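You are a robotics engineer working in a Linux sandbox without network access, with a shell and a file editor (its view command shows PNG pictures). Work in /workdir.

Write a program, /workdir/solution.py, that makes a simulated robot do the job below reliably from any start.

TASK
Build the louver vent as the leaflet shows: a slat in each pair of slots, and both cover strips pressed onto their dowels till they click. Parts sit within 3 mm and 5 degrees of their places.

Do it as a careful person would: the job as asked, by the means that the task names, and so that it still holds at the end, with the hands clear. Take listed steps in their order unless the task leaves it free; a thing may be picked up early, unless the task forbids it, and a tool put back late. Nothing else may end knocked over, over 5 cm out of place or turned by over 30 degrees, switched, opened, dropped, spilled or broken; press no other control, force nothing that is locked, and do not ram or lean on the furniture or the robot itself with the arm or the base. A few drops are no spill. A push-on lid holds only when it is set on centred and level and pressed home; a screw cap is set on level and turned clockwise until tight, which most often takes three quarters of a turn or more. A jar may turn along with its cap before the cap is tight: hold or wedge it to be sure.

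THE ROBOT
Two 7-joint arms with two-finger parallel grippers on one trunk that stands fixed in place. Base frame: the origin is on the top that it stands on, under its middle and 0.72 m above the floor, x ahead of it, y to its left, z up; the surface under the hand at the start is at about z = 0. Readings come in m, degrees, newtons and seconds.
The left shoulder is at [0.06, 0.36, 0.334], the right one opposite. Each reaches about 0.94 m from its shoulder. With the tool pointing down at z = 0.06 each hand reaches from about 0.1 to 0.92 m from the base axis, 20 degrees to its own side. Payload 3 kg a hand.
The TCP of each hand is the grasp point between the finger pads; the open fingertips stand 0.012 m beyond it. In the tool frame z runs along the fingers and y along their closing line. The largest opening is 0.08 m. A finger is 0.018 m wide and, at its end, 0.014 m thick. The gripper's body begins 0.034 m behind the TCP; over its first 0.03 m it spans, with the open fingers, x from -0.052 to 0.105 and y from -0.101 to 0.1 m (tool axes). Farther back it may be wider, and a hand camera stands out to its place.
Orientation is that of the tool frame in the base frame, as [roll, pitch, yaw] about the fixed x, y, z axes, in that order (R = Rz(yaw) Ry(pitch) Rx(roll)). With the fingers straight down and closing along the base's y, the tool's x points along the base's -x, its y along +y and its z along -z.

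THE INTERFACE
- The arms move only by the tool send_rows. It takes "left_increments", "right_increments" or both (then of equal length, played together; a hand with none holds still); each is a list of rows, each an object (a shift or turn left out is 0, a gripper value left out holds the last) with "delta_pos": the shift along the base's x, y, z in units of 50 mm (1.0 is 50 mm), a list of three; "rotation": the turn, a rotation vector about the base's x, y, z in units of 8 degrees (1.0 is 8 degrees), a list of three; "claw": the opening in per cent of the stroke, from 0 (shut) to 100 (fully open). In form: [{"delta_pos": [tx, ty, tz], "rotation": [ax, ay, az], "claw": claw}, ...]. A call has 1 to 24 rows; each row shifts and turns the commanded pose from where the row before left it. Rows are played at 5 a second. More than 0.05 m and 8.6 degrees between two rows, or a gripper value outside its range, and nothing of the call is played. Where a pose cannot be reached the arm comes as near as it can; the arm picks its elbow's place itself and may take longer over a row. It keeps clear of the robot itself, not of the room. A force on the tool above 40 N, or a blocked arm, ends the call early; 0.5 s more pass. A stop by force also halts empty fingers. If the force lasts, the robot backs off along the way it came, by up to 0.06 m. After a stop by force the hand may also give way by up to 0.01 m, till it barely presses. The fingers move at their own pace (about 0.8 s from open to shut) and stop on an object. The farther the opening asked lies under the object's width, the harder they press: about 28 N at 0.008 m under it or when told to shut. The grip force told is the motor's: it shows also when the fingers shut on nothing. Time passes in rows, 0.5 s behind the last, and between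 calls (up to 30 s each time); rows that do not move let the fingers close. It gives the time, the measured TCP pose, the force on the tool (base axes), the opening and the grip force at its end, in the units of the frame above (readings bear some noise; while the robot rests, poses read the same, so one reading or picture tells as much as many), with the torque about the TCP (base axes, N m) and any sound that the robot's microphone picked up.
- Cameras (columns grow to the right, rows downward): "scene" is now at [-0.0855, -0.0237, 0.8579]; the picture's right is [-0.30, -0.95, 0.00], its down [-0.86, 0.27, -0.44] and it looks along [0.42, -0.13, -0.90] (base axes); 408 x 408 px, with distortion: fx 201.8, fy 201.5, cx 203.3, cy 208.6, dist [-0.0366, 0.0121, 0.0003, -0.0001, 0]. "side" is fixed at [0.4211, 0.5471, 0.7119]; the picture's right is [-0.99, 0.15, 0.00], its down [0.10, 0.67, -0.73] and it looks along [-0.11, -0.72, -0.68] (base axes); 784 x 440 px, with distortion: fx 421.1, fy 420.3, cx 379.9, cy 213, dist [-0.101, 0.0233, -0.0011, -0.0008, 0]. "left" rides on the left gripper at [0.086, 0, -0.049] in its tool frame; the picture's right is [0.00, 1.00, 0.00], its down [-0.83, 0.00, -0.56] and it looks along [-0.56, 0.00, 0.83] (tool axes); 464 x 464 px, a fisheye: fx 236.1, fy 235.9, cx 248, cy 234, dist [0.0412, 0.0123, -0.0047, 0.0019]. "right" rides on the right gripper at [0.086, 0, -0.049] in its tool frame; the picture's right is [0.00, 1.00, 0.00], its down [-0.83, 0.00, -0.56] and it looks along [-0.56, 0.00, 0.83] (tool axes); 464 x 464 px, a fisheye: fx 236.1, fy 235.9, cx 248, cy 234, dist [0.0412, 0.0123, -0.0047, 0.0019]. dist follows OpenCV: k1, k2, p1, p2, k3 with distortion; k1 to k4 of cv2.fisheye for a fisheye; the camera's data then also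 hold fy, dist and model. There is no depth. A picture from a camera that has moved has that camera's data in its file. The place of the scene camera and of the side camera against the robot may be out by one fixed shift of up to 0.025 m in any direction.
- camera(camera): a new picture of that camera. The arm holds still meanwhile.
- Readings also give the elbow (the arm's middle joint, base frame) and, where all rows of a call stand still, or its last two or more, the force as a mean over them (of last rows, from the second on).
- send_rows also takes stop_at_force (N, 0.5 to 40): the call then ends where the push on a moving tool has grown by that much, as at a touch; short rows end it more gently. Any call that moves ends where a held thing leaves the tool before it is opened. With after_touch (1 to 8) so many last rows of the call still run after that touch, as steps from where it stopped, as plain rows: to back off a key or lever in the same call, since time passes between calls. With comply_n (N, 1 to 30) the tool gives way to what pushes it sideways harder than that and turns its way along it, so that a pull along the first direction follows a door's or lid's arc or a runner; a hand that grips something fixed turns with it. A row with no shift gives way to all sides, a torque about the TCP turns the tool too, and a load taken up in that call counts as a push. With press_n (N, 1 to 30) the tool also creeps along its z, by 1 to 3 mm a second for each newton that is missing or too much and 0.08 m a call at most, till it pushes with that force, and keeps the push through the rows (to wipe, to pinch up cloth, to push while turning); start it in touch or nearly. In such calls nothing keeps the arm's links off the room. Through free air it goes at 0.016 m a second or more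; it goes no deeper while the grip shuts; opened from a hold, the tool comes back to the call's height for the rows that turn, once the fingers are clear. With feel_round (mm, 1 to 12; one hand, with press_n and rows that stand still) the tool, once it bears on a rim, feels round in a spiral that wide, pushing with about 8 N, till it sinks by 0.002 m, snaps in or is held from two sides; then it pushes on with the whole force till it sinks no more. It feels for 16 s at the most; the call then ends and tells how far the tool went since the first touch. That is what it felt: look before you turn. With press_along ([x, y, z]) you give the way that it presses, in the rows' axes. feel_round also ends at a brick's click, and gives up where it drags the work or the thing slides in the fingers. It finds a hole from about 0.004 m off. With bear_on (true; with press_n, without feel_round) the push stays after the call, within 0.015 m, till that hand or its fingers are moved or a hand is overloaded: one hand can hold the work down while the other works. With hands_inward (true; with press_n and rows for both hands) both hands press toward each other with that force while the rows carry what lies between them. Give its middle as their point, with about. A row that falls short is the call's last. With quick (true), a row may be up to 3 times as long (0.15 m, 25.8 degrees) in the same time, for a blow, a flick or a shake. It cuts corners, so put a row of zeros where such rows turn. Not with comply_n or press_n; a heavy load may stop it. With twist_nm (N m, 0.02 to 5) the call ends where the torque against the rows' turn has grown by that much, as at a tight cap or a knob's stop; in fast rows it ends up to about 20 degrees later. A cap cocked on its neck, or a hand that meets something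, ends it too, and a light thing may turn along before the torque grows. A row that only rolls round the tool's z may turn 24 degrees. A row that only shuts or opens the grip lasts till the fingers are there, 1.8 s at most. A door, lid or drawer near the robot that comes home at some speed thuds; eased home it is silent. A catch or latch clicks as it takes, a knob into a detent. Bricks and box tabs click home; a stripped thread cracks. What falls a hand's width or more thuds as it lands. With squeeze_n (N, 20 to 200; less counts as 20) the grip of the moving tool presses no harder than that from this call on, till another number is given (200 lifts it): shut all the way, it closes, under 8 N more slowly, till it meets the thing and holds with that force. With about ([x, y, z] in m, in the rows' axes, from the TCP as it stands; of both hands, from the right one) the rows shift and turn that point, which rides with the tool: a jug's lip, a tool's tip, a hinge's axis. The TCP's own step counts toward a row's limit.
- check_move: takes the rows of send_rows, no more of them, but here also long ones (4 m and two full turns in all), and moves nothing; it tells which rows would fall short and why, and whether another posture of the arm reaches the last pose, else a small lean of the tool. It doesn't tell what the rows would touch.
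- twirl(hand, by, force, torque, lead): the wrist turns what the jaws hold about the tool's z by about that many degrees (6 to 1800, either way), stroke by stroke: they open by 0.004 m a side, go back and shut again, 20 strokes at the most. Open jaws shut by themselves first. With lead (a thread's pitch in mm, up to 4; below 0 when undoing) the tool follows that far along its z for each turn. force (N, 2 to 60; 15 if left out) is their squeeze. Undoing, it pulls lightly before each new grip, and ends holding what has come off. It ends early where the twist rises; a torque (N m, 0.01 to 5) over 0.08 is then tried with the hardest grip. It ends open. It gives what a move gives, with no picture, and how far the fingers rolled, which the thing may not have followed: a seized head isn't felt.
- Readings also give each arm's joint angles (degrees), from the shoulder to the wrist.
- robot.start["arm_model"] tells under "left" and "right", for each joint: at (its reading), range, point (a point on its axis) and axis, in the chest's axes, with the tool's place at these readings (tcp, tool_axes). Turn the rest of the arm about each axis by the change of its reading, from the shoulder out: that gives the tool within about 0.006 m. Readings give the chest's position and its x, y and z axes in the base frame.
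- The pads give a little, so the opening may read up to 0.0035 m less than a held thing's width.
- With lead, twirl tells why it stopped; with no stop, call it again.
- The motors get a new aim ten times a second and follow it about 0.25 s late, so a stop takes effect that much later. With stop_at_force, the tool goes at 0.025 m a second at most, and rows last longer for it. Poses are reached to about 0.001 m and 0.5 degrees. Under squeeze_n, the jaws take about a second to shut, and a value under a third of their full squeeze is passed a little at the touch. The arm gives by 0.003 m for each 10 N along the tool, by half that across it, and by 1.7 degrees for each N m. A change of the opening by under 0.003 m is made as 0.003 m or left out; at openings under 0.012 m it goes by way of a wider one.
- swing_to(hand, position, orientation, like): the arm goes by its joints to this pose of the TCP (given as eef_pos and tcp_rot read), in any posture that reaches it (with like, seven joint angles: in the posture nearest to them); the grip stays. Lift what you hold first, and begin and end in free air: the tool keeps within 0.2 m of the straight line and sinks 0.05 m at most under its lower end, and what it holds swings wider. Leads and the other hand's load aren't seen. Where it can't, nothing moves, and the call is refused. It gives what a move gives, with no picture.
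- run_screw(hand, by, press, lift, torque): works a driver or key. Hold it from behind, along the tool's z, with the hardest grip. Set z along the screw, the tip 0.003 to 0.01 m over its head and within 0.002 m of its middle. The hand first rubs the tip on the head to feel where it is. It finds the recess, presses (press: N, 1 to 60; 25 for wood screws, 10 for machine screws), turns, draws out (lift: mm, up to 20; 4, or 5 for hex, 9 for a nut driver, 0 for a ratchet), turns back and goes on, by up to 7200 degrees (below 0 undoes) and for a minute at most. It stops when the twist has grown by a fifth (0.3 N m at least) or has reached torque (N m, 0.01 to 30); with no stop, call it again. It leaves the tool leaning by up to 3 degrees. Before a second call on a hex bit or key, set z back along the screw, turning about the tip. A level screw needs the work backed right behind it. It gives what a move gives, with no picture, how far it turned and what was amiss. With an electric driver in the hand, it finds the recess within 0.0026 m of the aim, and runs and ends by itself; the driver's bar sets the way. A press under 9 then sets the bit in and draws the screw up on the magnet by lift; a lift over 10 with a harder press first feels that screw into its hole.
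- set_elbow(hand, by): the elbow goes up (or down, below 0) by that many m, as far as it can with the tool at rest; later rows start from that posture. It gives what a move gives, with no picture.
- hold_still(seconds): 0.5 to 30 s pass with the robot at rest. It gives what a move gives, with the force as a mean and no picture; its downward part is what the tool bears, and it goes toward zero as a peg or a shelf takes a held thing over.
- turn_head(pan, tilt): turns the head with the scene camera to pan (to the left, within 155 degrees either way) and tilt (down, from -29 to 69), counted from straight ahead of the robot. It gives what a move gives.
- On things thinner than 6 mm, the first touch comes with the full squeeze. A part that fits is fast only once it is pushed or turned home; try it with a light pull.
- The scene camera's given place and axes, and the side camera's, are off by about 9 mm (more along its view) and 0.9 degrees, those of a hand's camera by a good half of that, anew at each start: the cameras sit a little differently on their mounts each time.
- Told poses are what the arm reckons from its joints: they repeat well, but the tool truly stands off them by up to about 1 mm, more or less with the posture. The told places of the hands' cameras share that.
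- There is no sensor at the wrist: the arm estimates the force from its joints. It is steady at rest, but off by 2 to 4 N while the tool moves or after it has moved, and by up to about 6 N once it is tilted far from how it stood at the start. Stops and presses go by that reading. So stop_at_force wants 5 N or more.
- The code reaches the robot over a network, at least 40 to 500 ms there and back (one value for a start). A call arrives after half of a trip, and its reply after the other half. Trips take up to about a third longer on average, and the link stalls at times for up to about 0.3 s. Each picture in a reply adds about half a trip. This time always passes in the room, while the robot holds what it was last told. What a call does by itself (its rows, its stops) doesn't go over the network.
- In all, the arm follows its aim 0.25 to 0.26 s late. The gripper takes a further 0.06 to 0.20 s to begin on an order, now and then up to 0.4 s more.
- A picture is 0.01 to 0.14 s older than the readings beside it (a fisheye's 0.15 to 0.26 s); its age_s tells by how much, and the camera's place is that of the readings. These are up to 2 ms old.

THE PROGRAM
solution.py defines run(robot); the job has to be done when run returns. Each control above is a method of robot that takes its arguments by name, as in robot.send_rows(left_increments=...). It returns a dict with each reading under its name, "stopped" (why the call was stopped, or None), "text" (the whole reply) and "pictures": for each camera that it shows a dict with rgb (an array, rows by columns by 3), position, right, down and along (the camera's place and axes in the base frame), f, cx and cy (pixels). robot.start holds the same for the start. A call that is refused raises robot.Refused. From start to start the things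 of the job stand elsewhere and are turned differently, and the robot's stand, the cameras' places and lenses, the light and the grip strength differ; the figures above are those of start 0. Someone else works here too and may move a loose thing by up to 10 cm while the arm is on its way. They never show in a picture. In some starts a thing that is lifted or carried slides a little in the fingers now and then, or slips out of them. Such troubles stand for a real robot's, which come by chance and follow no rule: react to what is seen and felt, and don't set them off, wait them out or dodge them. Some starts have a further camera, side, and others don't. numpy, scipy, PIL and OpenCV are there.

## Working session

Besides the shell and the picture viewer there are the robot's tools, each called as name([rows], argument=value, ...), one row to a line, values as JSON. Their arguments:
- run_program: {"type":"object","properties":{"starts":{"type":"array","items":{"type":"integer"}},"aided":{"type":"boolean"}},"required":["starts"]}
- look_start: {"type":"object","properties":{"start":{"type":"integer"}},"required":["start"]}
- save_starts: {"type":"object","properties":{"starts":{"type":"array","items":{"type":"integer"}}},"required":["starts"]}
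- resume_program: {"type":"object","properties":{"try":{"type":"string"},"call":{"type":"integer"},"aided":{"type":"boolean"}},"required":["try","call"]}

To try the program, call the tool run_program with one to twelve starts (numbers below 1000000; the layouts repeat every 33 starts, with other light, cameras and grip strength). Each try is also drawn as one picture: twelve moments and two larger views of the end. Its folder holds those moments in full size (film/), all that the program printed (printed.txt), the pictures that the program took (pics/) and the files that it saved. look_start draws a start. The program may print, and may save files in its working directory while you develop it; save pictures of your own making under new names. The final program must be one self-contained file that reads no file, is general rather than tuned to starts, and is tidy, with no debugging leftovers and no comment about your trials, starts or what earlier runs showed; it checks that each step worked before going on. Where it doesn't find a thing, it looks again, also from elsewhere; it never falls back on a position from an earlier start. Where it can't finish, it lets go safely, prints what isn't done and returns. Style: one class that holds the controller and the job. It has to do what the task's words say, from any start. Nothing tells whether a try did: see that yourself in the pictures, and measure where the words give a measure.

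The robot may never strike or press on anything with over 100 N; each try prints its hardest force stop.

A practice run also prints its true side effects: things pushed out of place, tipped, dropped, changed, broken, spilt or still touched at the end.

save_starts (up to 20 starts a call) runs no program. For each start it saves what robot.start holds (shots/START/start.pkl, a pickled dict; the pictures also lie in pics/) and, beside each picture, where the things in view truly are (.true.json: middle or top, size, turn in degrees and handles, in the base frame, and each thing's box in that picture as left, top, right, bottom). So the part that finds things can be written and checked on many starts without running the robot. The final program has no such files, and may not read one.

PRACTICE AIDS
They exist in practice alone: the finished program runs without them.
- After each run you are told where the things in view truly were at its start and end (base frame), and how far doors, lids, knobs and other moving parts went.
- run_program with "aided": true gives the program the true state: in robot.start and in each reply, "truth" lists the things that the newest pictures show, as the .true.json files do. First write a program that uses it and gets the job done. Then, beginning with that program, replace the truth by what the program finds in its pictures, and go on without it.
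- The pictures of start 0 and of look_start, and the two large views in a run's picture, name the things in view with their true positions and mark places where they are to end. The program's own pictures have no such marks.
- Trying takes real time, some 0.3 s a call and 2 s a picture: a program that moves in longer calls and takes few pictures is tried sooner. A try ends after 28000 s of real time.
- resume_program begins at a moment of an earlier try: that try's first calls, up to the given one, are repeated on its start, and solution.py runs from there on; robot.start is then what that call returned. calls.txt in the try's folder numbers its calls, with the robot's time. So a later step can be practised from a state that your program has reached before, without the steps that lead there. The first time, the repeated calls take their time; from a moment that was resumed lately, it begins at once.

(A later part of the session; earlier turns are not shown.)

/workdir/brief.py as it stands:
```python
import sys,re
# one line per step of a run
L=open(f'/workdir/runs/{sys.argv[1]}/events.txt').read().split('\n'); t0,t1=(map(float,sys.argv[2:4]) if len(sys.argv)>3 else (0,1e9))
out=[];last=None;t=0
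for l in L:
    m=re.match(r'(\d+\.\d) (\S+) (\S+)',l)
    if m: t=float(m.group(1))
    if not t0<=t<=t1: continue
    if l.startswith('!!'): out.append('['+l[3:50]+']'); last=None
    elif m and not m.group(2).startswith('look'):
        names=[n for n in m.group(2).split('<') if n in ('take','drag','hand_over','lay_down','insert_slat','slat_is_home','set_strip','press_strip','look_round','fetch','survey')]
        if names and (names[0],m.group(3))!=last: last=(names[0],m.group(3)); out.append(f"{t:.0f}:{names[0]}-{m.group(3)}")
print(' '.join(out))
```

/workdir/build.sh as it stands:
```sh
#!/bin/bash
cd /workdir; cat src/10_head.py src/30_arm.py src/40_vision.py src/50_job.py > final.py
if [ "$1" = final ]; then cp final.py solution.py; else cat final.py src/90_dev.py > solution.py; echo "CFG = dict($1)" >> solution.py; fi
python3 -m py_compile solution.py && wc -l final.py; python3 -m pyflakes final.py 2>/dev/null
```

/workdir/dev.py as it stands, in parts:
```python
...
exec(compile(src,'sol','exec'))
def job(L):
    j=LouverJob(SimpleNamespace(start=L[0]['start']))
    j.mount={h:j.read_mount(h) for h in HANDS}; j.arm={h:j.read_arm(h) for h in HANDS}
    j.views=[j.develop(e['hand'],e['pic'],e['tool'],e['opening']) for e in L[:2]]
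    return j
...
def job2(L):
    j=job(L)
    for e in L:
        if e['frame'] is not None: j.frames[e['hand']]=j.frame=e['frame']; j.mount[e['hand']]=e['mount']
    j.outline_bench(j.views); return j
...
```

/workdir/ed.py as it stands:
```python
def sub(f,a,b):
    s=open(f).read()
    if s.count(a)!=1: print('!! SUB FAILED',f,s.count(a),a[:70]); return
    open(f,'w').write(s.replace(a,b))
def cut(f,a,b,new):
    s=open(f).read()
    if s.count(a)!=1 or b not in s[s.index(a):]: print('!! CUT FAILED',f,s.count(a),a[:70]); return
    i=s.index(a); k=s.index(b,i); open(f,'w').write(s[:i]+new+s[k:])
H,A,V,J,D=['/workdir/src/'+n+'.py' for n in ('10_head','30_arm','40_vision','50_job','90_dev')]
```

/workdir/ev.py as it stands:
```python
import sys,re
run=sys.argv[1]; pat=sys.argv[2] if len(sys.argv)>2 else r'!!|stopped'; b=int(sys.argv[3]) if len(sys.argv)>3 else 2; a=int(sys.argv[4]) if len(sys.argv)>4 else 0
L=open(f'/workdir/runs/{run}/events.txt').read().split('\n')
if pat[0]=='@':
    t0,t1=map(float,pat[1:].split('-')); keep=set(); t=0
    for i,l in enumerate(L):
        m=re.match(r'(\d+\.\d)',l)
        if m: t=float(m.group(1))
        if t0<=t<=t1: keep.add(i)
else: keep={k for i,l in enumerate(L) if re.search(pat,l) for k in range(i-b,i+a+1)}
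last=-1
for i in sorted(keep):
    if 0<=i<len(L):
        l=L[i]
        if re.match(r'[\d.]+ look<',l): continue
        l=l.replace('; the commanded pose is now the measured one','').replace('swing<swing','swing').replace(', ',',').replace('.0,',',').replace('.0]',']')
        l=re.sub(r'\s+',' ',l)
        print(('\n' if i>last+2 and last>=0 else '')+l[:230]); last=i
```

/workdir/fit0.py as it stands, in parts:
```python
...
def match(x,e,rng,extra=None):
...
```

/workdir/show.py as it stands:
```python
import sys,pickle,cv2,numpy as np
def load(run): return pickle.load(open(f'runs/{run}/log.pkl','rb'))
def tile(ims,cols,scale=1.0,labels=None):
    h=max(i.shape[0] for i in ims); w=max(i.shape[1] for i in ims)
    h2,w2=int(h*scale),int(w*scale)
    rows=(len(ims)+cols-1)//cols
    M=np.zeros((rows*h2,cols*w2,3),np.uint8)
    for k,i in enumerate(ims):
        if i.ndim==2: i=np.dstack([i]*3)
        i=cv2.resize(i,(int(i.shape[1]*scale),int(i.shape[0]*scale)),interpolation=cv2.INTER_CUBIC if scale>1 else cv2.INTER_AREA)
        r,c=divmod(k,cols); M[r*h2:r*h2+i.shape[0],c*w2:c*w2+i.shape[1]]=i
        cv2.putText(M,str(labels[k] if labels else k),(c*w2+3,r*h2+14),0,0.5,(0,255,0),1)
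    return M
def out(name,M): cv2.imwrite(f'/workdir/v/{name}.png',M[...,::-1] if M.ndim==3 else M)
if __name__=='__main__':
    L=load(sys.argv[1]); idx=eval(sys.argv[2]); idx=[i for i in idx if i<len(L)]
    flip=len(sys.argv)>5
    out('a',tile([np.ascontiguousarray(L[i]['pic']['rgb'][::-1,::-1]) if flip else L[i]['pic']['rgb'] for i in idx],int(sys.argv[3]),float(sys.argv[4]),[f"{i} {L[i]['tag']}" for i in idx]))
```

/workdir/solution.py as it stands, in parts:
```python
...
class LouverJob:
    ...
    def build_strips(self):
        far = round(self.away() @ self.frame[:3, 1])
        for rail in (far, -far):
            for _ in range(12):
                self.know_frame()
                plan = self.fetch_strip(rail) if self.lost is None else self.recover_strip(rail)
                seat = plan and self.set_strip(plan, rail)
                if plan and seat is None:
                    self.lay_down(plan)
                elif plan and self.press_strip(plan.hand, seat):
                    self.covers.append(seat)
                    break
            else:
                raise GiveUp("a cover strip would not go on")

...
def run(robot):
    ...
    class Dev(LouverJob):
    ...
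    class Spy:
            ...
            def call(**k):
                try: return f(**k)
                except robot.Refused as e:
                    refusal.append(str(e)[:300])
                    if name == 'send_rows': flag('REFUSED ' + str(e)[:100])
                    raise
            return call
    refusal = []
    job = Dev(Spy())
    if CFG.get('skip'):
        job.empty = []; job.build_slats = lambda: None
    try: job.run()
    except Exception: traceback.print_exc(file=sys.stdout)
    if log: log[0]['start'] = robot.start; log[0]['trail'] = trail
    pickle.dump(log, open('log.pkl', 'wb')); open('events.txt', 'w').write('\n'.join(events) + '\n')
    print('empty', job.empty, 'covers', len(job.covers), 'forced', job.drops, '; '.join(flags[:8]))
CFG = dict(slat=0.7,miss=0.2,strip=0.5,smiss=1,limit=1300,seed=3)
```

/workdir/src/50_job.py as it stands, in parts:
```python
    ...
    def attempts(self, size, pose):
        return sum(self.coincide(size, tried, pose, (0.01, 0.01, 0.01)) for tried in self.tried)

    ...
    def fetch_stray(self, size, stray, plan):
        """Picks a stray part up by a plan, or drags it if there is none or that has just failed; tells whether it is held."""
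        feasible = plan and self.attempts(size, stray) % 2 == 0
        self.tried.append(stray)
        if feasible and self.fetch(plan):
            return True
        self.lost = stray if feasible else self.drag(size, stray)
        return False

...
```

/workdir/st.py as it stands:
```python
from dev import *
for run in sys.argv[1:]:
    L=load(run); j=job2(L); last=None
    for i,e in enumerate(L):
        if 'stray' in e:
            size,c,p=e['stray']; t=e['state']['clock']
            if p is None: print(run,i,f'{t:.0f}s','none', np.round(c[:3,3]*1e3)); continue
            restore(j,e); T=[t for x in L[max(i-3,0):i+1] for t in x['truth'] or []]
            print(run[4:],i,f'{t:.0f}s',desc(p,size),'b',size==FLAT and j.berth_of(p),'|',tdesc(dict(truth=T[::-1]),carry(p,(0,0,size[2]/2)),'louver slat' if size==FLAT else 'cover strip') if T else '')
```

```bash
cd /workdir && cat > res.py <<'E'
# res.py RUN k 'cfg': dev solution that goes on from look k of a run; prints the call to resume at
from dev import *
import base64,subprocess,re
run,k=sys.argv[1],int(sys.argv[2]); L=load(run); j=job2(L); e=L[k]
snap=dict(e['world']); snap.update(lost=e['lost'],frame=j.frame,frames=j.frames,mount=j.mount,bench=j.bench,bench_colour=j.bench_colour,arm={h:vars(a) for h,a in j.arm.items()},state=e['state'])
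subprocess.run(['./build.sh',sys.argv[3]+f",parent='{run}'"])
open('solution.py','a').write(f"SNAP = {base64.b64encode(pickle.dumps(snap))!r}\n")
calls=[l.split() for l in open(f'runs/{run}/calls.txt') if re.match(r'\d+ ',l)]
c=min((c for c in calls if c[3]=='send_rows'),key=lambda c:abs(float(c[1])-e['state']['clock'])); print('resume',run,'call',c, e['tag'])
E
python3 - <<'E'
from ed import *
sub(D,"    job = Dev(Spy())\n",'''    if 'parent' in CFG:
        import base64
        snap = pickle.loads(base64.b64decode(SNAP)); start = robot.start
        Dev.read_arm = lambda self, h: SimpleNamespace(**snap['arm'][h]); Dev.read_mount = lambda self, h: snap['mount'][h]
        job = Dev(Spy()); job.__dict__.update({k: v for k, v in snap.items() if k not in ('arm', 'state')})
        CFG['limit'] += start['clock']; job.last = 'left'
        for name in ('survey', 'outline_bench', 'list_slats', 'list_strips'):
            setattr(job, name, lambda *a, name=name: delattr(job, name))
        if not job.empty: job.build_slats = lambda: None
    else: job = Dev(Spy())
''')
sub(D,"    if log: log[0]['start'] = robot.start; log[0]['trail'] = trail","    if log: log[0]['start'] = robot.start; log[0]['trail'] = trail; log[0]['parent'] = CFG.get('parent')")
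sub('dev.py',"def job(L):\n","def job(L):\n    while L[0].get('parent'): L=load(L[0]['parent'])\n")
sub(J,"        for rail in (far, -far):\n","        for rail in (far, -far)[len(self.covers):]:\n") if 0 else None
E
python3 res.py 029_start28 37 'limit=200'
```

```text
1349 final.py
resume 029_start28 call ['249', '405.6', 's', 'send_rows'] look_round
```

resume_program(try="029_start28", call=249, aided=true)

```text
start 28: the program crashed; ended at 406 s after 0 calls; force stops 2, the hardest at 46 N; side effects: none; picture: runs/030_start28/film.png
truly, at the start (base frame, m): louver slat middle [0.099, 0.158, 0.031], turned -46.0 degrees; louver slat middle [0.127, 0.129, 0.031], turned -46.0 degrees; louver slat middle [0.155, 0.1, 0.031], turned -46.0 degrees; louver slat middle [0.182, 0.071, 0.031], turned -46.0 degrees; louver slat middle [0.571, -0.313, 0.031], turned -18.0 degrees; louver slat middle [0.609, -0.326, 0.031], turned -18.0 degrees; louver slat middle [0.647, -0.338, 0.031], turned -18.0 degrees; louver slat middle [0.685, -0.35, 0.031], turned -18.0 degrees; louver slat middle [0.723, -0.363, 0.031], turned -18.0 degrees; cover strip middle [0.123, -0.194, 0.006], turned 166.0 degrees; cover strip middle [0.314, -0.194, 0.006], turned -47.0 degrees; leaflet middle [0.618, 0.09, 0.133], turned -44.0 degrees; louver frame middle [0.407, -0.06, 0.023], turned -45.0 degrees; slat stand middle [0.647, -0.338, 0.012], turned 72.0 degrees
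truly, at the end (base frame, m): louver slat middle [0.099, 0.158, 0.031], turned -46.0 degrees; louver slat middle [0.127, 0.129, 0.031], turned -46.0 degrees; louver slat middle [0.155, 0.1, 0.031], turned -46.0 degrees; louver slat middle [0.182, 0.071, 0.031], turned -46.0 degrees; louver slat middle [0.485, -0.139, 0.02], turned 135.0 degrees; louver slat middle [0.6, -0.304, 0.026], turned -18.0 degrees; louver slat middle [0.646, -0.337, 0.031], turned -18.0 degrees; louver slat middle [0.684, -0.349, 0.031], turned -18.0 degrees; louver slat middle [0.722, -0.362, 0.031], turned -18.0 degrees; cover strip middle [0.123, -0.194, 0.006], turned 166.0 degrees; cover strip middle [0.314, -0.194, 0.006], turned -47.0 degrees; slat stand middle [0.646, -0.337, 0.012], turned 72.0 degrees; louver frame middle [0.406, -0.06, 0.023], turned -45.0 degrees; leaflet middle [0.618, 0.09, 0.133], turned -44.0 degrees; folding rule middle [0.94, -0.191, 0.017], turned -35.0 degrees
Traceback (most recent call last):
  File "solution.py", line 1356, in run
    rnd = random.Random(str(robot.start['pictures']['left']['rgb'][::50, ::50].sum()) + str(CFG.get('seed')))
                            ~~~~~~~~~~~~~~~~~~~~~~~^^^^^^^^
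KeyError: 'left'
```

```bash
cd /workdir && python3 - <<'E'
from ed import *
sub(D,"str(robot.start['pictures']['left']['rgb'][::50, ::50].sum())","str(robot.start['left_eef_pos']) + str(robot.start['chest position'])")
E
python3 res.py 029_start28 37 'limit=200'
```

```text
1349 final.py
resume 029_start28 call ['249', '405.6', 's', 'send_rows'] look_round
```

resume_program(try="029_start28", call=249, aided=true)

```text
start 28: the program ran to its end; ended at 611 s after 128 calls; force stops 0; side effects: none; picture: runs/031_start28/film.png
truly, at the start (base frame, m): louver slat middle [0.099, 0.158, 0.031], turned -46.0 degrees; louver slat middle [0.127, 0.129, 0.031], turned -46.0 degrees; louver slat middle [0.155, 0.1, 0.031], turned -46.0 degrees; louver slat middle [0.182, 0.071, 0.031], turned -46.0 degrees; louver slat middle [0.571, -0.313, 0.031], turned -18.0 degrees; louver slat middle [0.609, -0.326, 0.031], turned -18.0 degrees; louver slat middle [0.647, -0.338, 0.031], turned -18.0 degrees; louver slat middle [0.685, -0.35, 0.031], turned -18.0 degrees; louver slat middle [0.723, -0.363, 0.031], turned -18.0 degrees; cover strip middle [0.123, -0.194, 0.006], turned 166.0 degrees; cover strip middle [0.314, -0.194, 0.006], turned -47.0 degrees; leaflet middle [0.618, 0.09, 0.133], turned -44.0 degrees; louver frame middle [0.407, -0.06, 0.023], turned -45.0 degrees; slat stand middle [0.647, -0.338, 0.012], turned 72.0 degrees
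truly, at the end (base frame, m): louver slat middle [0.099, 0.158, 0.031], turned -46.0 degrees; louver slat middle [0.127, 0.129, 0.031], turned -46.0 degrees; louver slat middle [0.155, 0.1, 0.031], turned -46.0 degrees; louver slat middle [0.182, 0.071, 0.031], turned -46.0 degrees; louver slat middle [0.485, -0.139, 0.02], turned 135.0 degrees; louver slat middle [0.465, -0.119, 0.02], turned -45.0 degrees; louver slat middle [0.445, -0.1, 0.02], turned -45.0 degrees; louver slat middle [0.697, -0.346, 0.031], turned -18.0 degrees; louver slat middle [0.736, -0.357, 0.031], turned -18.0 degrees; cover strip middle [0.123, -0.194, 0.006], turned 166.0 degrees; cover strip middle [0.314, -0.194, 0.006], turned -47.0 degrees
Not finished, time: 7 slats and 2 cover strips are not in place.
empty [2, 3, 4, 5, 6, 7, 8] covers 0 forced 0 456s take x; 480s drag
```

```bash
cd /workdir && python3 st.py 031_start28; python3 brief.py 031_start28; python3 ev.py 031_start28 @440-457 | cut -c1-200;  python3 ev.py 031_start28 @520-560 | cut -c1-200
```

```text
start28 3 429s [599.6,-303.2,27.8] yaw72.1 pitch0.9 roll-46.1 b None | [600, -304, 26] yaw-18.0 tilt50 z[11, 40]
start28 7 480s [598.3,-302.0,27.2] yaw71.9 pitch0.0 roll-43.2 b None | [599, -302, 26] yaw-18.0 tilt50 z[11, 40]
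start28 11 527s [597.2,-300.1,27.8] yaw72.0 pitch0.3 roll-47.6 b None | [598, -300, 26] yaw-18.0 tilt50 z[11, 40]
407:look_round-r [stray#3] 440:fetch-r 446:take-r [take x] 457:look_round-r [stray#7] [drag] 491:drag-r 504:look_round-r [stray#11] 536:fetch-r 542:take-r 557:insert_slat-r 571:slat_is_home-r 574:fetch-r 583:take-r 598:insert_slat-r
441.3 move<withdraw<travel r [685.4,-339.6,160] [179.9,-19.9,-135] F=[2,1,1.2] o=0.0258 q=[6,33,-2,95,-13,68,-33] 
443.3 swing<travel<fetch r [607.7,-305.1,125.1] [-179.8,-0.9,-108] F=[1,1.2,1.5] o=0.0258 q=[6,19,0,127,-2,34,-65] 
444.8 move<travel<fetch r [607.1,-304.7,80.5] [-180,-1,-108] F=[1.2,0.2,1.5] o=0.0258 q=[5,25,0,127,-2,29,-64] 
445.9 move<take<fetch r [607.1,-304.9,80.8] [-179.9,-1,-108] F=[1,0.1,1.5] o=0.0258 q=[5,25,0,127,-2,29,-64] 
447.6 move<take<fetch r [607.5,-304.9,62.4] [-179.9,-0.9,-108] F=[3.1,0.6,2.7] o=0.0258 q=[5,27,0,126,-2,27,-64] 
449.1 move<settle<take r [607.3,-304.9,61.9] [-179.9,-1,-108] F=[1,0.2,0.6] o=0.0258 q=[5,27,0,126,-2,27,-64] 
451.0 move<take<fetch r [607,-305.3,40.7] [-180,-1,-108] F=[0.2,0.1,0.2] o=0.0258 q=[5,30,0,126,-3,24,-64] 
452.3 grip<take<fetch r [611.5,-306.1,50.2] [-179.2,-0.7,-108.2] F=[3.3,-0.2,13.4] o=0.0 q=[5,29,0,126,-2,25,-64] 
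454.6 grip<take<fetch r [611.5,-306.3,50.9] [-179.3,-0.4,-108.2] F=[0.1,0.4,-0.8] o=0.0261 q=[5,29,1,126,-2,25,-64] 
455.9 move<take<fetch r [607.5,-305.1,71.5] [-179.8,-1,-108.2] F=[1.6,0,-1.3] o=0.0261 q=[5,26,1,126,-3,28,-64] 
!! take x
520.4 swing<travel<look_round r [545.5,-288.1,159.9] [179.9,-20.1,-134.9] F=[1.8,1.6,0.1] o=0.0798 q=[12,14,0,126,-13,58,-25] 
522.2 look#10 look_round right
524.7 swing<travel<look_round r [668.2,-322.8,159.7] [179.8,-20.1,-134.9] F=[0.4,0.2,0.4] o=0.0798 q=[8,31,-1,99,-12,67,-32] 
526.0 move<travel<look_round r [686.4,-303,160] [179.9,-20.1,-134.9] F=[0.7,-0.2,1.3] o=0.0798 q=[9,34,-1,93,-12,69,-31] 
527.1 look#11 look_round right
!! stray#11
536.5 grip<fetch<fetch_stray r [686.2,-303.3,159.8] [179.9,-20.1,-134.9] F=[0.7,-0.6,1.6] o=0.0261 q=[9,34,-1,93,-12,69,-31] 
537.8 move<withdraw<travel r [667.6,-322.3,160] [179.9,-20,-134.9] F=[1.7,1.5,1.5] o=0.0261 q=[8,31,-1,99,-12,67,-32] 
539.6 swing<travel<fetch r [606.9,-292.5,125] [180,-6.2,-108] F=[1.3,-0.2,0.1] o=0.0261 q=[7,20,1,125,-10,38,-56] 
541.1 move<travel<fetch r [607.8,-292.4,81.3] [179.9,-6.3,-108.1] F=[0,0.6,1.7] o=0.0261 q=[7,26,0,124,-10,33,-55] 
542.2 move<take<fetch r [607.7,-292.5,80.8] [179.9,-6.2,-108.1] F=[0.1,0.9,1.3] o=0.0261 q=[7,26,0,124,-10,33,-55] 
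543.9 move<take<fetch r [607.4,-292.3,61.7] [179.9,-6.2,-108.1] F=[-0.9,0.1,2] o=0.0261 q=[8,28,0,124,-11,31,-55] 
545.4 move<settle<take r [607.8,-292.3,62] [179.9,-6.2,-108.1] F=[-0.7,0.8,1.5] o=0.0261 q=[7,28,0,124,-11,31,-55] 
547.2 move<take<fetch r [607.7,-293,41.1] [179.9,-6.2,-108.1] F=[-0.7,1.2,1.5] o=0.0261 q=[8,31,0,123,-11,29,-54] 
548.7 grip<take<fetch r [609.6,-292.3,50.1] [-179.9,-6,-108.2] F=[-1.8,1.7,19.2] o=0.0051 q=[7,30,0,123,-11,30,-54] 
550.4 move<take<fetch r [607.1,-293.1,61.2] [179.9,-6.2,-108.1] F=[0.3,0,-0.4] o=0.0051 q=[7,28,0,124,-11,31,-55] 
551.9 move<withdraw<bring r [607.7,-292.3,105.5] [179.9,-6.2,-108.1] F=[0.2,0.9,-1] o=0.0051 q=[7,22,1,125,-10,36,-56] 
554.0 move<sweep<<genexpr> r [560.9,-200,105.5] [150.9,-5.1,-132.2] F=[3.4,-2.1,1.5] o=0.0051 q=[2,28,10,116,18,60,-47] 
555.7 move<sweep<<genexpr> r [493.2,-134.1,104.7] [150.9,-5.1,-132.3] F=[1.3,-1,3.1] o=0.0051 q=[6,22,14,126,23,53,-43] 
556.8 move<bring<insert_slat r [493.9,-134,86.1] [150.9,-5.1,-132.2] F=[2.2,-0.2,3.8] o=0.0051 q=[7,24,14,126,23,51,-44] 
557.9 look#12 present right
 fit n=112 met=0.95 [1. 0.1 2.4] [-0.2 0.2 0.2]
 fit n=112 met=0.95 [0. 0. 0.3] [-0. 0.1 -0. ]
 end_shift [1. 0.4 2.4]
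 fit n=390 met=0.90 [-0.1 -0.1 0.1] [-0.2 0.1 0. ]
```

```bash
cd /workdir && python3 - <<'E'
from ed import *
sub(J,"feasible = plan and self.attempts(size, stray) % 2 == 0","feasible = plan and self.attempts(size, stray) % 3 < 2")
sub(J,"or drags it if there is none or that has just failed;","or drags it if there is none or that has failed twice;")
E
./build.sh 'limit=1000'
```

```text
1349 final.py
```

run_program(starts=[2,6,8,11,12,14,61,17], aided=true)

```text
start 2: the program ran to its end; ended at 466 s after 375 calls; force stops 1, the hardest at 40 N; side effects: none; picture: runs/032_start2/film.png
truly, at the start (base frame, m): louver slat middle [0.571, 0.379, 0.031], turned -117.0 degrees; louver slat middle [0.552, 0.343, 0.031], turned -117.0 degrees; louver slat middle [0.534, 0.308, 0.031], turned -117.0 degrees; louver slat middle [0.516, 0.272, 0.031], turned -117.0 degrees; louver slat middle [0.418, -0.297, 0.031], turned -92.0 degrees; louver slat middle [0.416, -0.337, 0.031], turned -92.0 degrees; louver slat middle [0.415, -0.376, 0.031], turned -92.0 degrees; louver slat middle [0.413, -0.416, 0.031], turned -92.0 degrees; louver slat middle [0.411, -0.456, 0.031], turned -92.0 degrees; cover strip middle [0.176, 0.014, 0.006], turned 93.0 degrees; cover strip middle [0.274, -0.044, 0.006], turned -87.0 degrees; slat stand middle [0.415, -0.376, 0.012], turned -2.0 degrees; leaflet middle [0.719, -0.001, 0.133], turned -90.0 degrees; folding rule middle [0.73, -0.5, 0.017], turned -80.0 degrees; slat stand middle [0.543, 0.326, 0.012], turned -27.0 degrees; spring clamp middle [0.751, 0.436, 0.012], turned -98.0 degrees
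truly, at the end (base frame, m): louver slat middle [0.445, -0.002, 0.02], turned -90.0 degrees; louver slat middle [0.445, -0.03, 0.02], turned -90.0 degrees; louver slat middle [0.445, -0.058, 0.02], turned -90.0 degrees; louver slat middle [0.445, -0.086, 0.02], turned -90.0 degrees; louver slat middle [0.445, -0.142, 0.02], turned -90.0 degrees; louver slat middle [0.445, -0.114, 0.02], turned -90.0 degrees; louver slat middle [0.445, 0.026, 0.02], turned -90.0 degrees; louver slat middle [0.445, 0.054, 0.02], turned -90.0 degrees; louver slat middle [0.444, 0.082, 0.02], turned -90.0 degrees; cover strip middle [0.362, -0.03, 0.042], turned 90.0 degrees; cover strip middle [0.528, -0.03, 0.042], turned -90.0 degrees
empty [] covers 2 forced 0 416s HIT move<lift_off<press_strip

start 6: the program ran to its end; ended at 521 s after 398 calls; force stops 0; side effects: none; picture: runs/032_start6/film.png
truly, at the start (base frame, m): louver slat middle [0.512, 0.385, 0.031], turned -117.0 degrees; louver slat middle [0.494, 0.349, 0.031], turned -117.0 degrees; louver slat middle [0.476, 0.314, 0.031], turned -117.0 degrees; louver slat middle [0.458, 0.278, 0.031], turned -117.0 degrees; louver slat middle [0.477, -0.334, 0.031], turned -116.0 degrees; louver slat middle [0.459, -0.37, 0.031], turned -116.0 degrees; louver slat middle [0.441, -0.406, 0.031], turned -116.0 degrees; louver slat middle [0.424, -0.442, 0.031], turned -116.0 degrees; louver slat middle [0.406, -0.478, 0.031], turned -116.0 degrees; cover strip middle [0.15, 0.097, 0.006], turned 76.0 degrees; cover strip middle [0.242, -0.147, 0.006], turned -93.0 degrees; slat stand middle [0.441, -0.406, 0.012], turned -26.0 degrees; louver frame middle [0.445, -0.03, 0.023], turned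 -90.0 degrees; leaflet middle [0.723, -0.118, 0.133], turned -91.0 degrees; slat stand middle [0.485, 0.332, 0.012], turned -27.0 degrees; folding rule middle [0.73, -0.5, 0.017], turned -80.0 degrees
truly, at the end (base frame, m): louver slat middle [0.444, 0.027, 0.02], turned -90.0 degrees; louver slat middle [0.445, -0.001, 0.02], turned -90.0 degrees; louver slat middle [0.445, -0.029, 0.02], turned -90.0 degrees; louver slat middle [0.445, -0.085, 0.02], turned -90.0 degrees; louver slat middle [0.445, -0.141, 0.02], turned -90.0 degrees; louver slat middle [0.445, -0.113, 0.02], turned -90.0 degrees; louver slat middle [0.445, -0.057, 0.02], turned -90.0 degrees; louver slat middle [0.445, 0.055, 0.02], turned -90.0 degrees; louver slat middle [0.445, 0.083, 0.02], turned -90.0 degrees; cover strip middle [0.362, -0.029, 0.042], turned 90.0 degrees; cover strip middle [0.528, -0.03, 0.042], turned -90.0 degrees
empty [] covers 2 forced 0

start 8: the program ran to its end; ended at 912 s after 593 calls; force stops 0; side effects: none; picture: runs/032_start8/film.png
truly, at the start (base frame, m): louver slat middle [0.518, 0.323, 0.031], turned -127.0 degrees; louver slat middle [0.494, 0.291, 0.031], turned -127.0 degrees; louver slat middle [0.47, 0.259, 0.031], turned -127.0 degrees; louver slat middle [0.446, 0.227, 0.031], turned -127.0 degrees; louver slat middle [0.36, -0.351, 0.031], turned -111.0 degrees; louver slat middle [0.346, -0.388, 0.031], turned -111.0 degrees; louver slat middle [0.331, -0.425, 0.031], turned -111.0 degrees; louver slat middle [0.317, -0.462, 0.031], turned -111.0 degrees; louver slat middle [0.302, -0.5, 0.031], turned -111.0 degrees; cover strip middle [0.148, -0.006, 0.006], turned -107.0 degrees; cover strip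 middle [0.261, -0.099, 0.006], turned -89.0 degrees; leaflet middle [0.697, -0.085, 0.133], turned -87.0 degrees; louver frame middle [0.445, -0.08, 0.023], turned -90.0 degrees; slat stand middle [0.331, -0.425, 0.012], turned -21.0 degrees; slat stand middle [0.482, 0.275, 0.012], turned -37.0 degrees; folding rule middle [0.73, -0.55, 0.017], turned -80.0 degrees
truly, at the end (base frame, m): louver slat middle [0.445, -0.051, 0.02], turned -90.0 degrees; louver slat middle [0.445, -0.079, 0.02], turned -90.0 degrees; louver slat middle [0.445, -0.107, 0.02], turned -90.0 degrees; louver slat middle [0.445, -0.135, 0.02], turned -90.0 degrees; louver slat middle [0.445, -0.191, 0.02], turned -90.0 degrees; louver slat middle [0.445, -0.163, 0.02], turned -90.0 degrees; louver slat middle [0.445, -0.023, 0.02], turned -90.0 degrees; louver slat middle [0.445, 0.005, 0.02], turned -90.0 degrees; louver slat middle [0.444, 0.033, 0.02], turned -90.0 degrees; cover strip middle [0.362, -0.079, 0.042], turned -90.0 degrees; cover strip middle [0.528, -0.079, 0.042], turned -90.0 degrees
empty [] covers 2 forced 0 100s locate_slat x; 644s SLIP; 644s sweep x; 670s drag

start 11: the program ran to its end; ended at 614 s after 415 calls; force stops 0; side effects: none; picture: runs/032_start11/film.png
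truly, at the start (base frame, m): louver slat middle [0.441, 0.415, 0.031], turned -86.0 degrees; louver slat middle [0.444, 0.375, 0.031], turned -86.0 degrees; louver slat middle [0.447, 0.335, 0.031], turned -86.0 degrees; louver slat middle [0.449, 0.295, 0.031], turned -86.0 degrees; louver slat middle [0.347, -0.325, 0.031], turned -60.0 degrees; louver slat middle [0.367, -0.36, 0.031], turned -60.0 degrees; louver slat middle [0.388, -0.394, 0.031], turned -60.0 degrees; louver slat middle [0.408, -0.429, 0.031], turned -60.0 degrees; louver slat middle [0.428, -0.463, 0.031], turned -60.0 degrees; cover strip middle [0.257, 0.154, 0.006], turned -86.0 degrees; cover strip middle [0.131, -0.144, 0.006], turned 101.0 degrees; slat stand middle [0.388, -0.394, 0.012], turned 30.0 degrees; leaflet middle [0.689, 0.034, 0.133], turned -87.0 degrees; folding rule middle [0.73, -0.5, 0.017], turned -80.0 degrees; louver frame middle [0.445, -0.03, 0.023], turned -90.0 degrees; slat stand middle [0.445, 0.355, 0.012], turned 4.0 degrees
truly, at the end (base frame, m): louver slat middle [0.445, 0.055, 0.02], turned -90.0 degrees; louver slat middle [0.445, 0.027, 0.02], turned -90.0 degrees; louver slat middle [0.446, -0.029, 0.02], turned -90.0 degrees; louver slat middle [0.446, -0.085, 0.02], turned -90.0 degrees; louver slat middle [0.445, -0.141, 0.02], turned -90.0 degrees; louver slat middle [0.445, -0.113, 0.02], turned -90.0 degrees; louver slat middle [0.445, 0.083, 0.02], turned -90.0 degrees; louver slat middle [0.445, -0.001, 0.02], turned -90.0 degrees; louver slat middle [0.446, -0.057, 0.02], turned -90.0 degrees; cover strip middle [0.528, -0.029, 0.042], turned -90.0 degrees; cover strip middle [0.362, -0.03, 0.042], turned 90.0 degrees
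empty [] covers 2 forced 0 471s SLIP; 471s sweep x

start 12: the program ran to its end; ended at 1004 s after 802 calls; force stops 0; side effects: none; picture: runs/032_start12/film.png
truly, at the start (base frame, m): louver slat middle [0.477, 0.421, 0.031], turned -57.0 degrees; louver slat middle [0.498, 0.387, 0.031], turned -57.0 degrees; louver slat middle [0.52, 0.353, 0.031], turned -57.0 degrees; louver slat middle [0.541, 0.32, 0.031], turned -57.0 degrees; louver slat middle [0.41, -0.261, 0.031], turned -57.0 degrees; louver slat middle [0.432, -0.294, 0.031], turned -57.0 degrees; louver slat middle [0.454, -0.327, 0.031], turned -57.0 degrees; louver slat middle [0.476, -0.361, 0.031], turned -57.0 degrees; louver slat middle [0.498, -0.394, 0.031], turned -57.0 degrees; cover strip middle [0.127, 0.045, 0.006], turned 73.0 degrees; cover strip middle [0.225, -0.001, 0.006], turned -90.0 degrees; slat stand middle [0.454, -0.327, 0.012], turned 33.0 degrees; slat stand middle [0.509, 0.37, 0.012], turned 33.0 degrees; leaflet middle [0.668, -0.014, 0.133], turned -89.0 degrees; spring clamp middle [0.701, 0.486, 0.012], turned -98.0 degrees; folding rule middle [0.68, -0.45, 0.017], turned -80.0 degrees
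truly, at the end (base frame, m): louver slat middle [0.395, 0.049, 0.02], turned -90.0 degrees; louver slat middle [0.395, 0.021, 0.02], turned -90.0 degrees; louver slat middle [0.395, -0.007, 0.02], turned -90.0 degrees; louver slat middle [0.542, 0.318, 0.031], turned -57.0 degrees; louver slat middle [0.395, -0.091, 0.02], turned -90.0 degrees; louver slat middle [0.395, -0.063, 0.02], turned -90.0 degrees; louver slat middle [0.395, -0.035, 0.02], turned -90.0 degrees; louver slat middle [0.395, 0.105, 0.02], turned -90.0 degrees; louver slat middle [0.395, 0.077, 0.02], turned -90.0 degrees; cover strip middle [0.127, 0.045, 0.006], turned 73.0 degrees; cover strip middle [0.225, -0.001, 0.006], turned -90.0 degrees
Not finished, time: 1 slats and 2 cover strips are not in place.
empty [8] covers 0 forced 0 355s locate_slat x; 368s locate_slat x; 402s locate_slat x; 416s locate_slat x; 435s drag; 458s drag; 483s drag; 507s drag

start 14: the program ran to its end; ended at 776 s after 646 calls; force stops 0; side effects: none; picture: runs/032_start14/film.png
truly, at the start (base frame, m): louver slat middle [0.32, 0.319, 0.031], turned -50.0 degrees; louver slat middle [0.346, 0.288, 0.031], turned -50.0 degrees; louver slat middle [0.371, 0.258, 0.031], turned -50.0 degrees; louver slat middle [0.397, 0.227, 0.031], turned -50.0 degrees; louver slat middle [0.404, -0.386, 0.031], turned -112.0 degrees; louver slat middle [0.389, -0.423, 0.031], turned -112.0 degrees; louver slat middle [0.374, -0.46, 0.031], turned -112.0 degrees; louver slat middle [0.359, -0.497, 0.031], turned -112.0 degrees; louver slat middle [0.344, -0.534, 0.031], turned -112.0 degrees; cover strip middle [0.13, -0.061, 0.006], turned 68.0 degrees; cover strip middle [0.264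, -0.13, 0.006], turned -88.0 degrees; leaflet middle [0.71, -0.051, 0.133], turned -95.0 degrees; louver frame middle [0.445, -0.08, 0.023], turned -90.0 degrees; slat stand middle [0.374, -0.46, 0.012], turned -22.0 degrees; folding rule middle [0.73, -0.55, 0.017], turned -80.0 degrees
truly, at the end (base frame, m): louver slat middle [0.445, -0.079, 0.02], turned -90.0 degrees; louver slat middle [0.444, -0.107, 0.02], turned -90.0 degrees; louver slat middle [0.445, -0.135, 0.02], turned -90.0 degrees; louver slat middle [0.445, -0.163, 0.02], turned -90.0 degrees; louver slat middle [0.445, -0.191, 0.02], turned -90.0 degrees; louver slat middle [0.445, -0.051, 0.02], turned -90.0 degrees; louver slat middle [0.444, -0.023, 0.02], turned -90.0 degrees; louver slat middle [0.445, 0.005, 0.02], turned -90.0 degrees; louver slat middle [0.444, 0.033, 0.02], turned -90.0 degrees; cover strip middle [0.527, -0.079, 0.042], turned 90.0 degrees; cover strip middle [0.361, -0.079, 0.042], turned -90.0 degrees
empty [] covers 2 forced 0 70s entered x; 125s locate_slat x; 158s entered x; 228s entered x; 301s entered x; 676s take x; 682s locate_strip x

start 61: the program ran to its end; ended at 433 s after 368 calls; force stops 0; side effects: none; picture: runs/032_start61/film.png
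truly, at the start (base frame, m): louver slat middle [0.099, 0.158, 0.031], turned -46.0 degrees; louver slat middle [0.127, 0.129, 0.031], turned -46.0 degrees; louver slat middle [0.155, 0.1, 0.031], turned -46.0 degrees; louver slat middle [0.182, 0.071, 0.031], turned -46.0 degrees; louver slat middle [0.571, -0.313, 0.031], turned -18.0 degrees; louver slat middle [0.609, -0.326, 0.031], turned -18.0 degrees; louver slat middle [0.647, -0.338, 0.031], turned -18.0 degrees; louver slat middle [0.685, -0.35, 0.031], turned -18.0 degrees; louver slat middle [0.723, -0.363, 0.031], turned -18.0 degrees; cover strip middle [0.123, -0.194, 0.006], turned 166.0 degrees; cover strip middle [0.314, -0.194, 0.006], turned -47.0 degrees; leaflet middle [0.618, 0.09, 0.133], turned -44.0 degrees; slat stand middle [0.647, -0.338, 0.012], turned 72.0 degrees; louver frame middle [0.407, -0.06, 0.023], turned -45.0 degrees
truly, at the end (base frame, m): louver slat middle [0.327, 0.019, 0.02], turned -45.0 degrees; louver slat middle [0.366, -0.02, 0.02], turned -45.0 degrees; louver slat middle [0.406, -0.06, 0.02], turned -45.0 degrees; louver slat middle [0.426, -0.079, 0.02], turned -45.0 degrees; louver slat middle [0.485, -0.139, 0.02], turned -45.0 degrees; louver slat middle [0.466, -0.119, 0.02], turned -45.0 degrees; louver slat middle [0.446, -0.099, 0.02], turned -45.0 degrees; louver slat middle [0.386, -0.04, 0.02], turned -45.0 degrees; louver slat middle [0.347, 0.0, 0.02], turned -45.0 degrees; cover strip middle [0.465, -0.001, 0.042], turned 135.0 degrees; cover strip middle [0.347, -0.118, 0.042], turned -45.0 degrees
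empty [] covers 2 forced 0

start 17: the program ran to its end; ended at 920 s after 581 calls; force stops 0; side effects: none; picture: runs/032_start17/film.png
truly, at the start (base frame, m): louver slat middle [0.33, 0.398, 0.031], turned -80.0 degrees; louver slat middle [0.337, 0.359, 0.031], turned -80.0 degrees; louver slat middle [0.344, 0.319, 0.031], turned -80.0 degrees; louver slat middle [0.351, 0.28, 0.031], turned -80.0 degrees; louver slat middle [0.457, -0.328, 0.031], turned -90.0 degrees; louver slat middle [0.457, -0.368, 0.031], turned -90.0 degrees; louver slat middle [0.457, -0.408, 0.031], turned -90.0 degrees; louver slat middle [0.457, -0.448, 0.031], turned -90.0 degrees; louver slat middle [0.458, -0.488, 0.031], turned -90.0 degrees; cover strip middle [0.193, 0.165, 0.006], turned -89.0 degrees; cover strip middle [0.224, -0.179, 0.006], turned -89.0 degrees; leaflet middle [0.703, -0.111, 0.133], turned -94.0 degrees; slat stand middle [0.457, -0.408, 0.012], turned 0.0 degrees; folding rule middle [0.73, -0.5, 0.017], turned -80.0 degrees; louver frame middle [0.445, -0.03, 0.023], turned -90.0 degrees; spring clamp middle [0.751, 0.436, 0.012], turned -98.0 degrees
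truly, at the end (base frame, m): louver slat middle [0.445, 0.083, 0.02], turned -90.0 degrees; louver slat middle [0.445, -0.001, 0.02], turned -90.0 degrees; louver slat middle [0.445, -0.029, 0.02], turned -90.0 degrees; louver slat middle [0.445, -0.057, 0.02], turned -90.0 degrees; louver slat middle [0.445, -0.141, 0.02], turned -90.0 degrees; louver slat middle [0.445, -0.113, 0.02], turned -90.0 degrees; louver slat middle [0.445, -0.085, 0.02], turned -90.0 degrees; louver slat middle [0.445, 0.027, 0.02], turned -90.0 degrees; louver slat middle [0.445, 0.055, 0.02], turned -90.0 degrees; cover strip middle [0.362, -0.029, 0.042], turned -90.0 degrees; cover strip middle [0.528, -0.029, 0.042], turned -90.0 degrees
empty [] covers 2 forced 0 485s swing failed right [0.346 0.343 0.125]; 485s travel x; 497s locate_slat x; 541s take x; 564s stray#60 none; 588s locate_slat x; 608s drag; 661s stray#71 none
```

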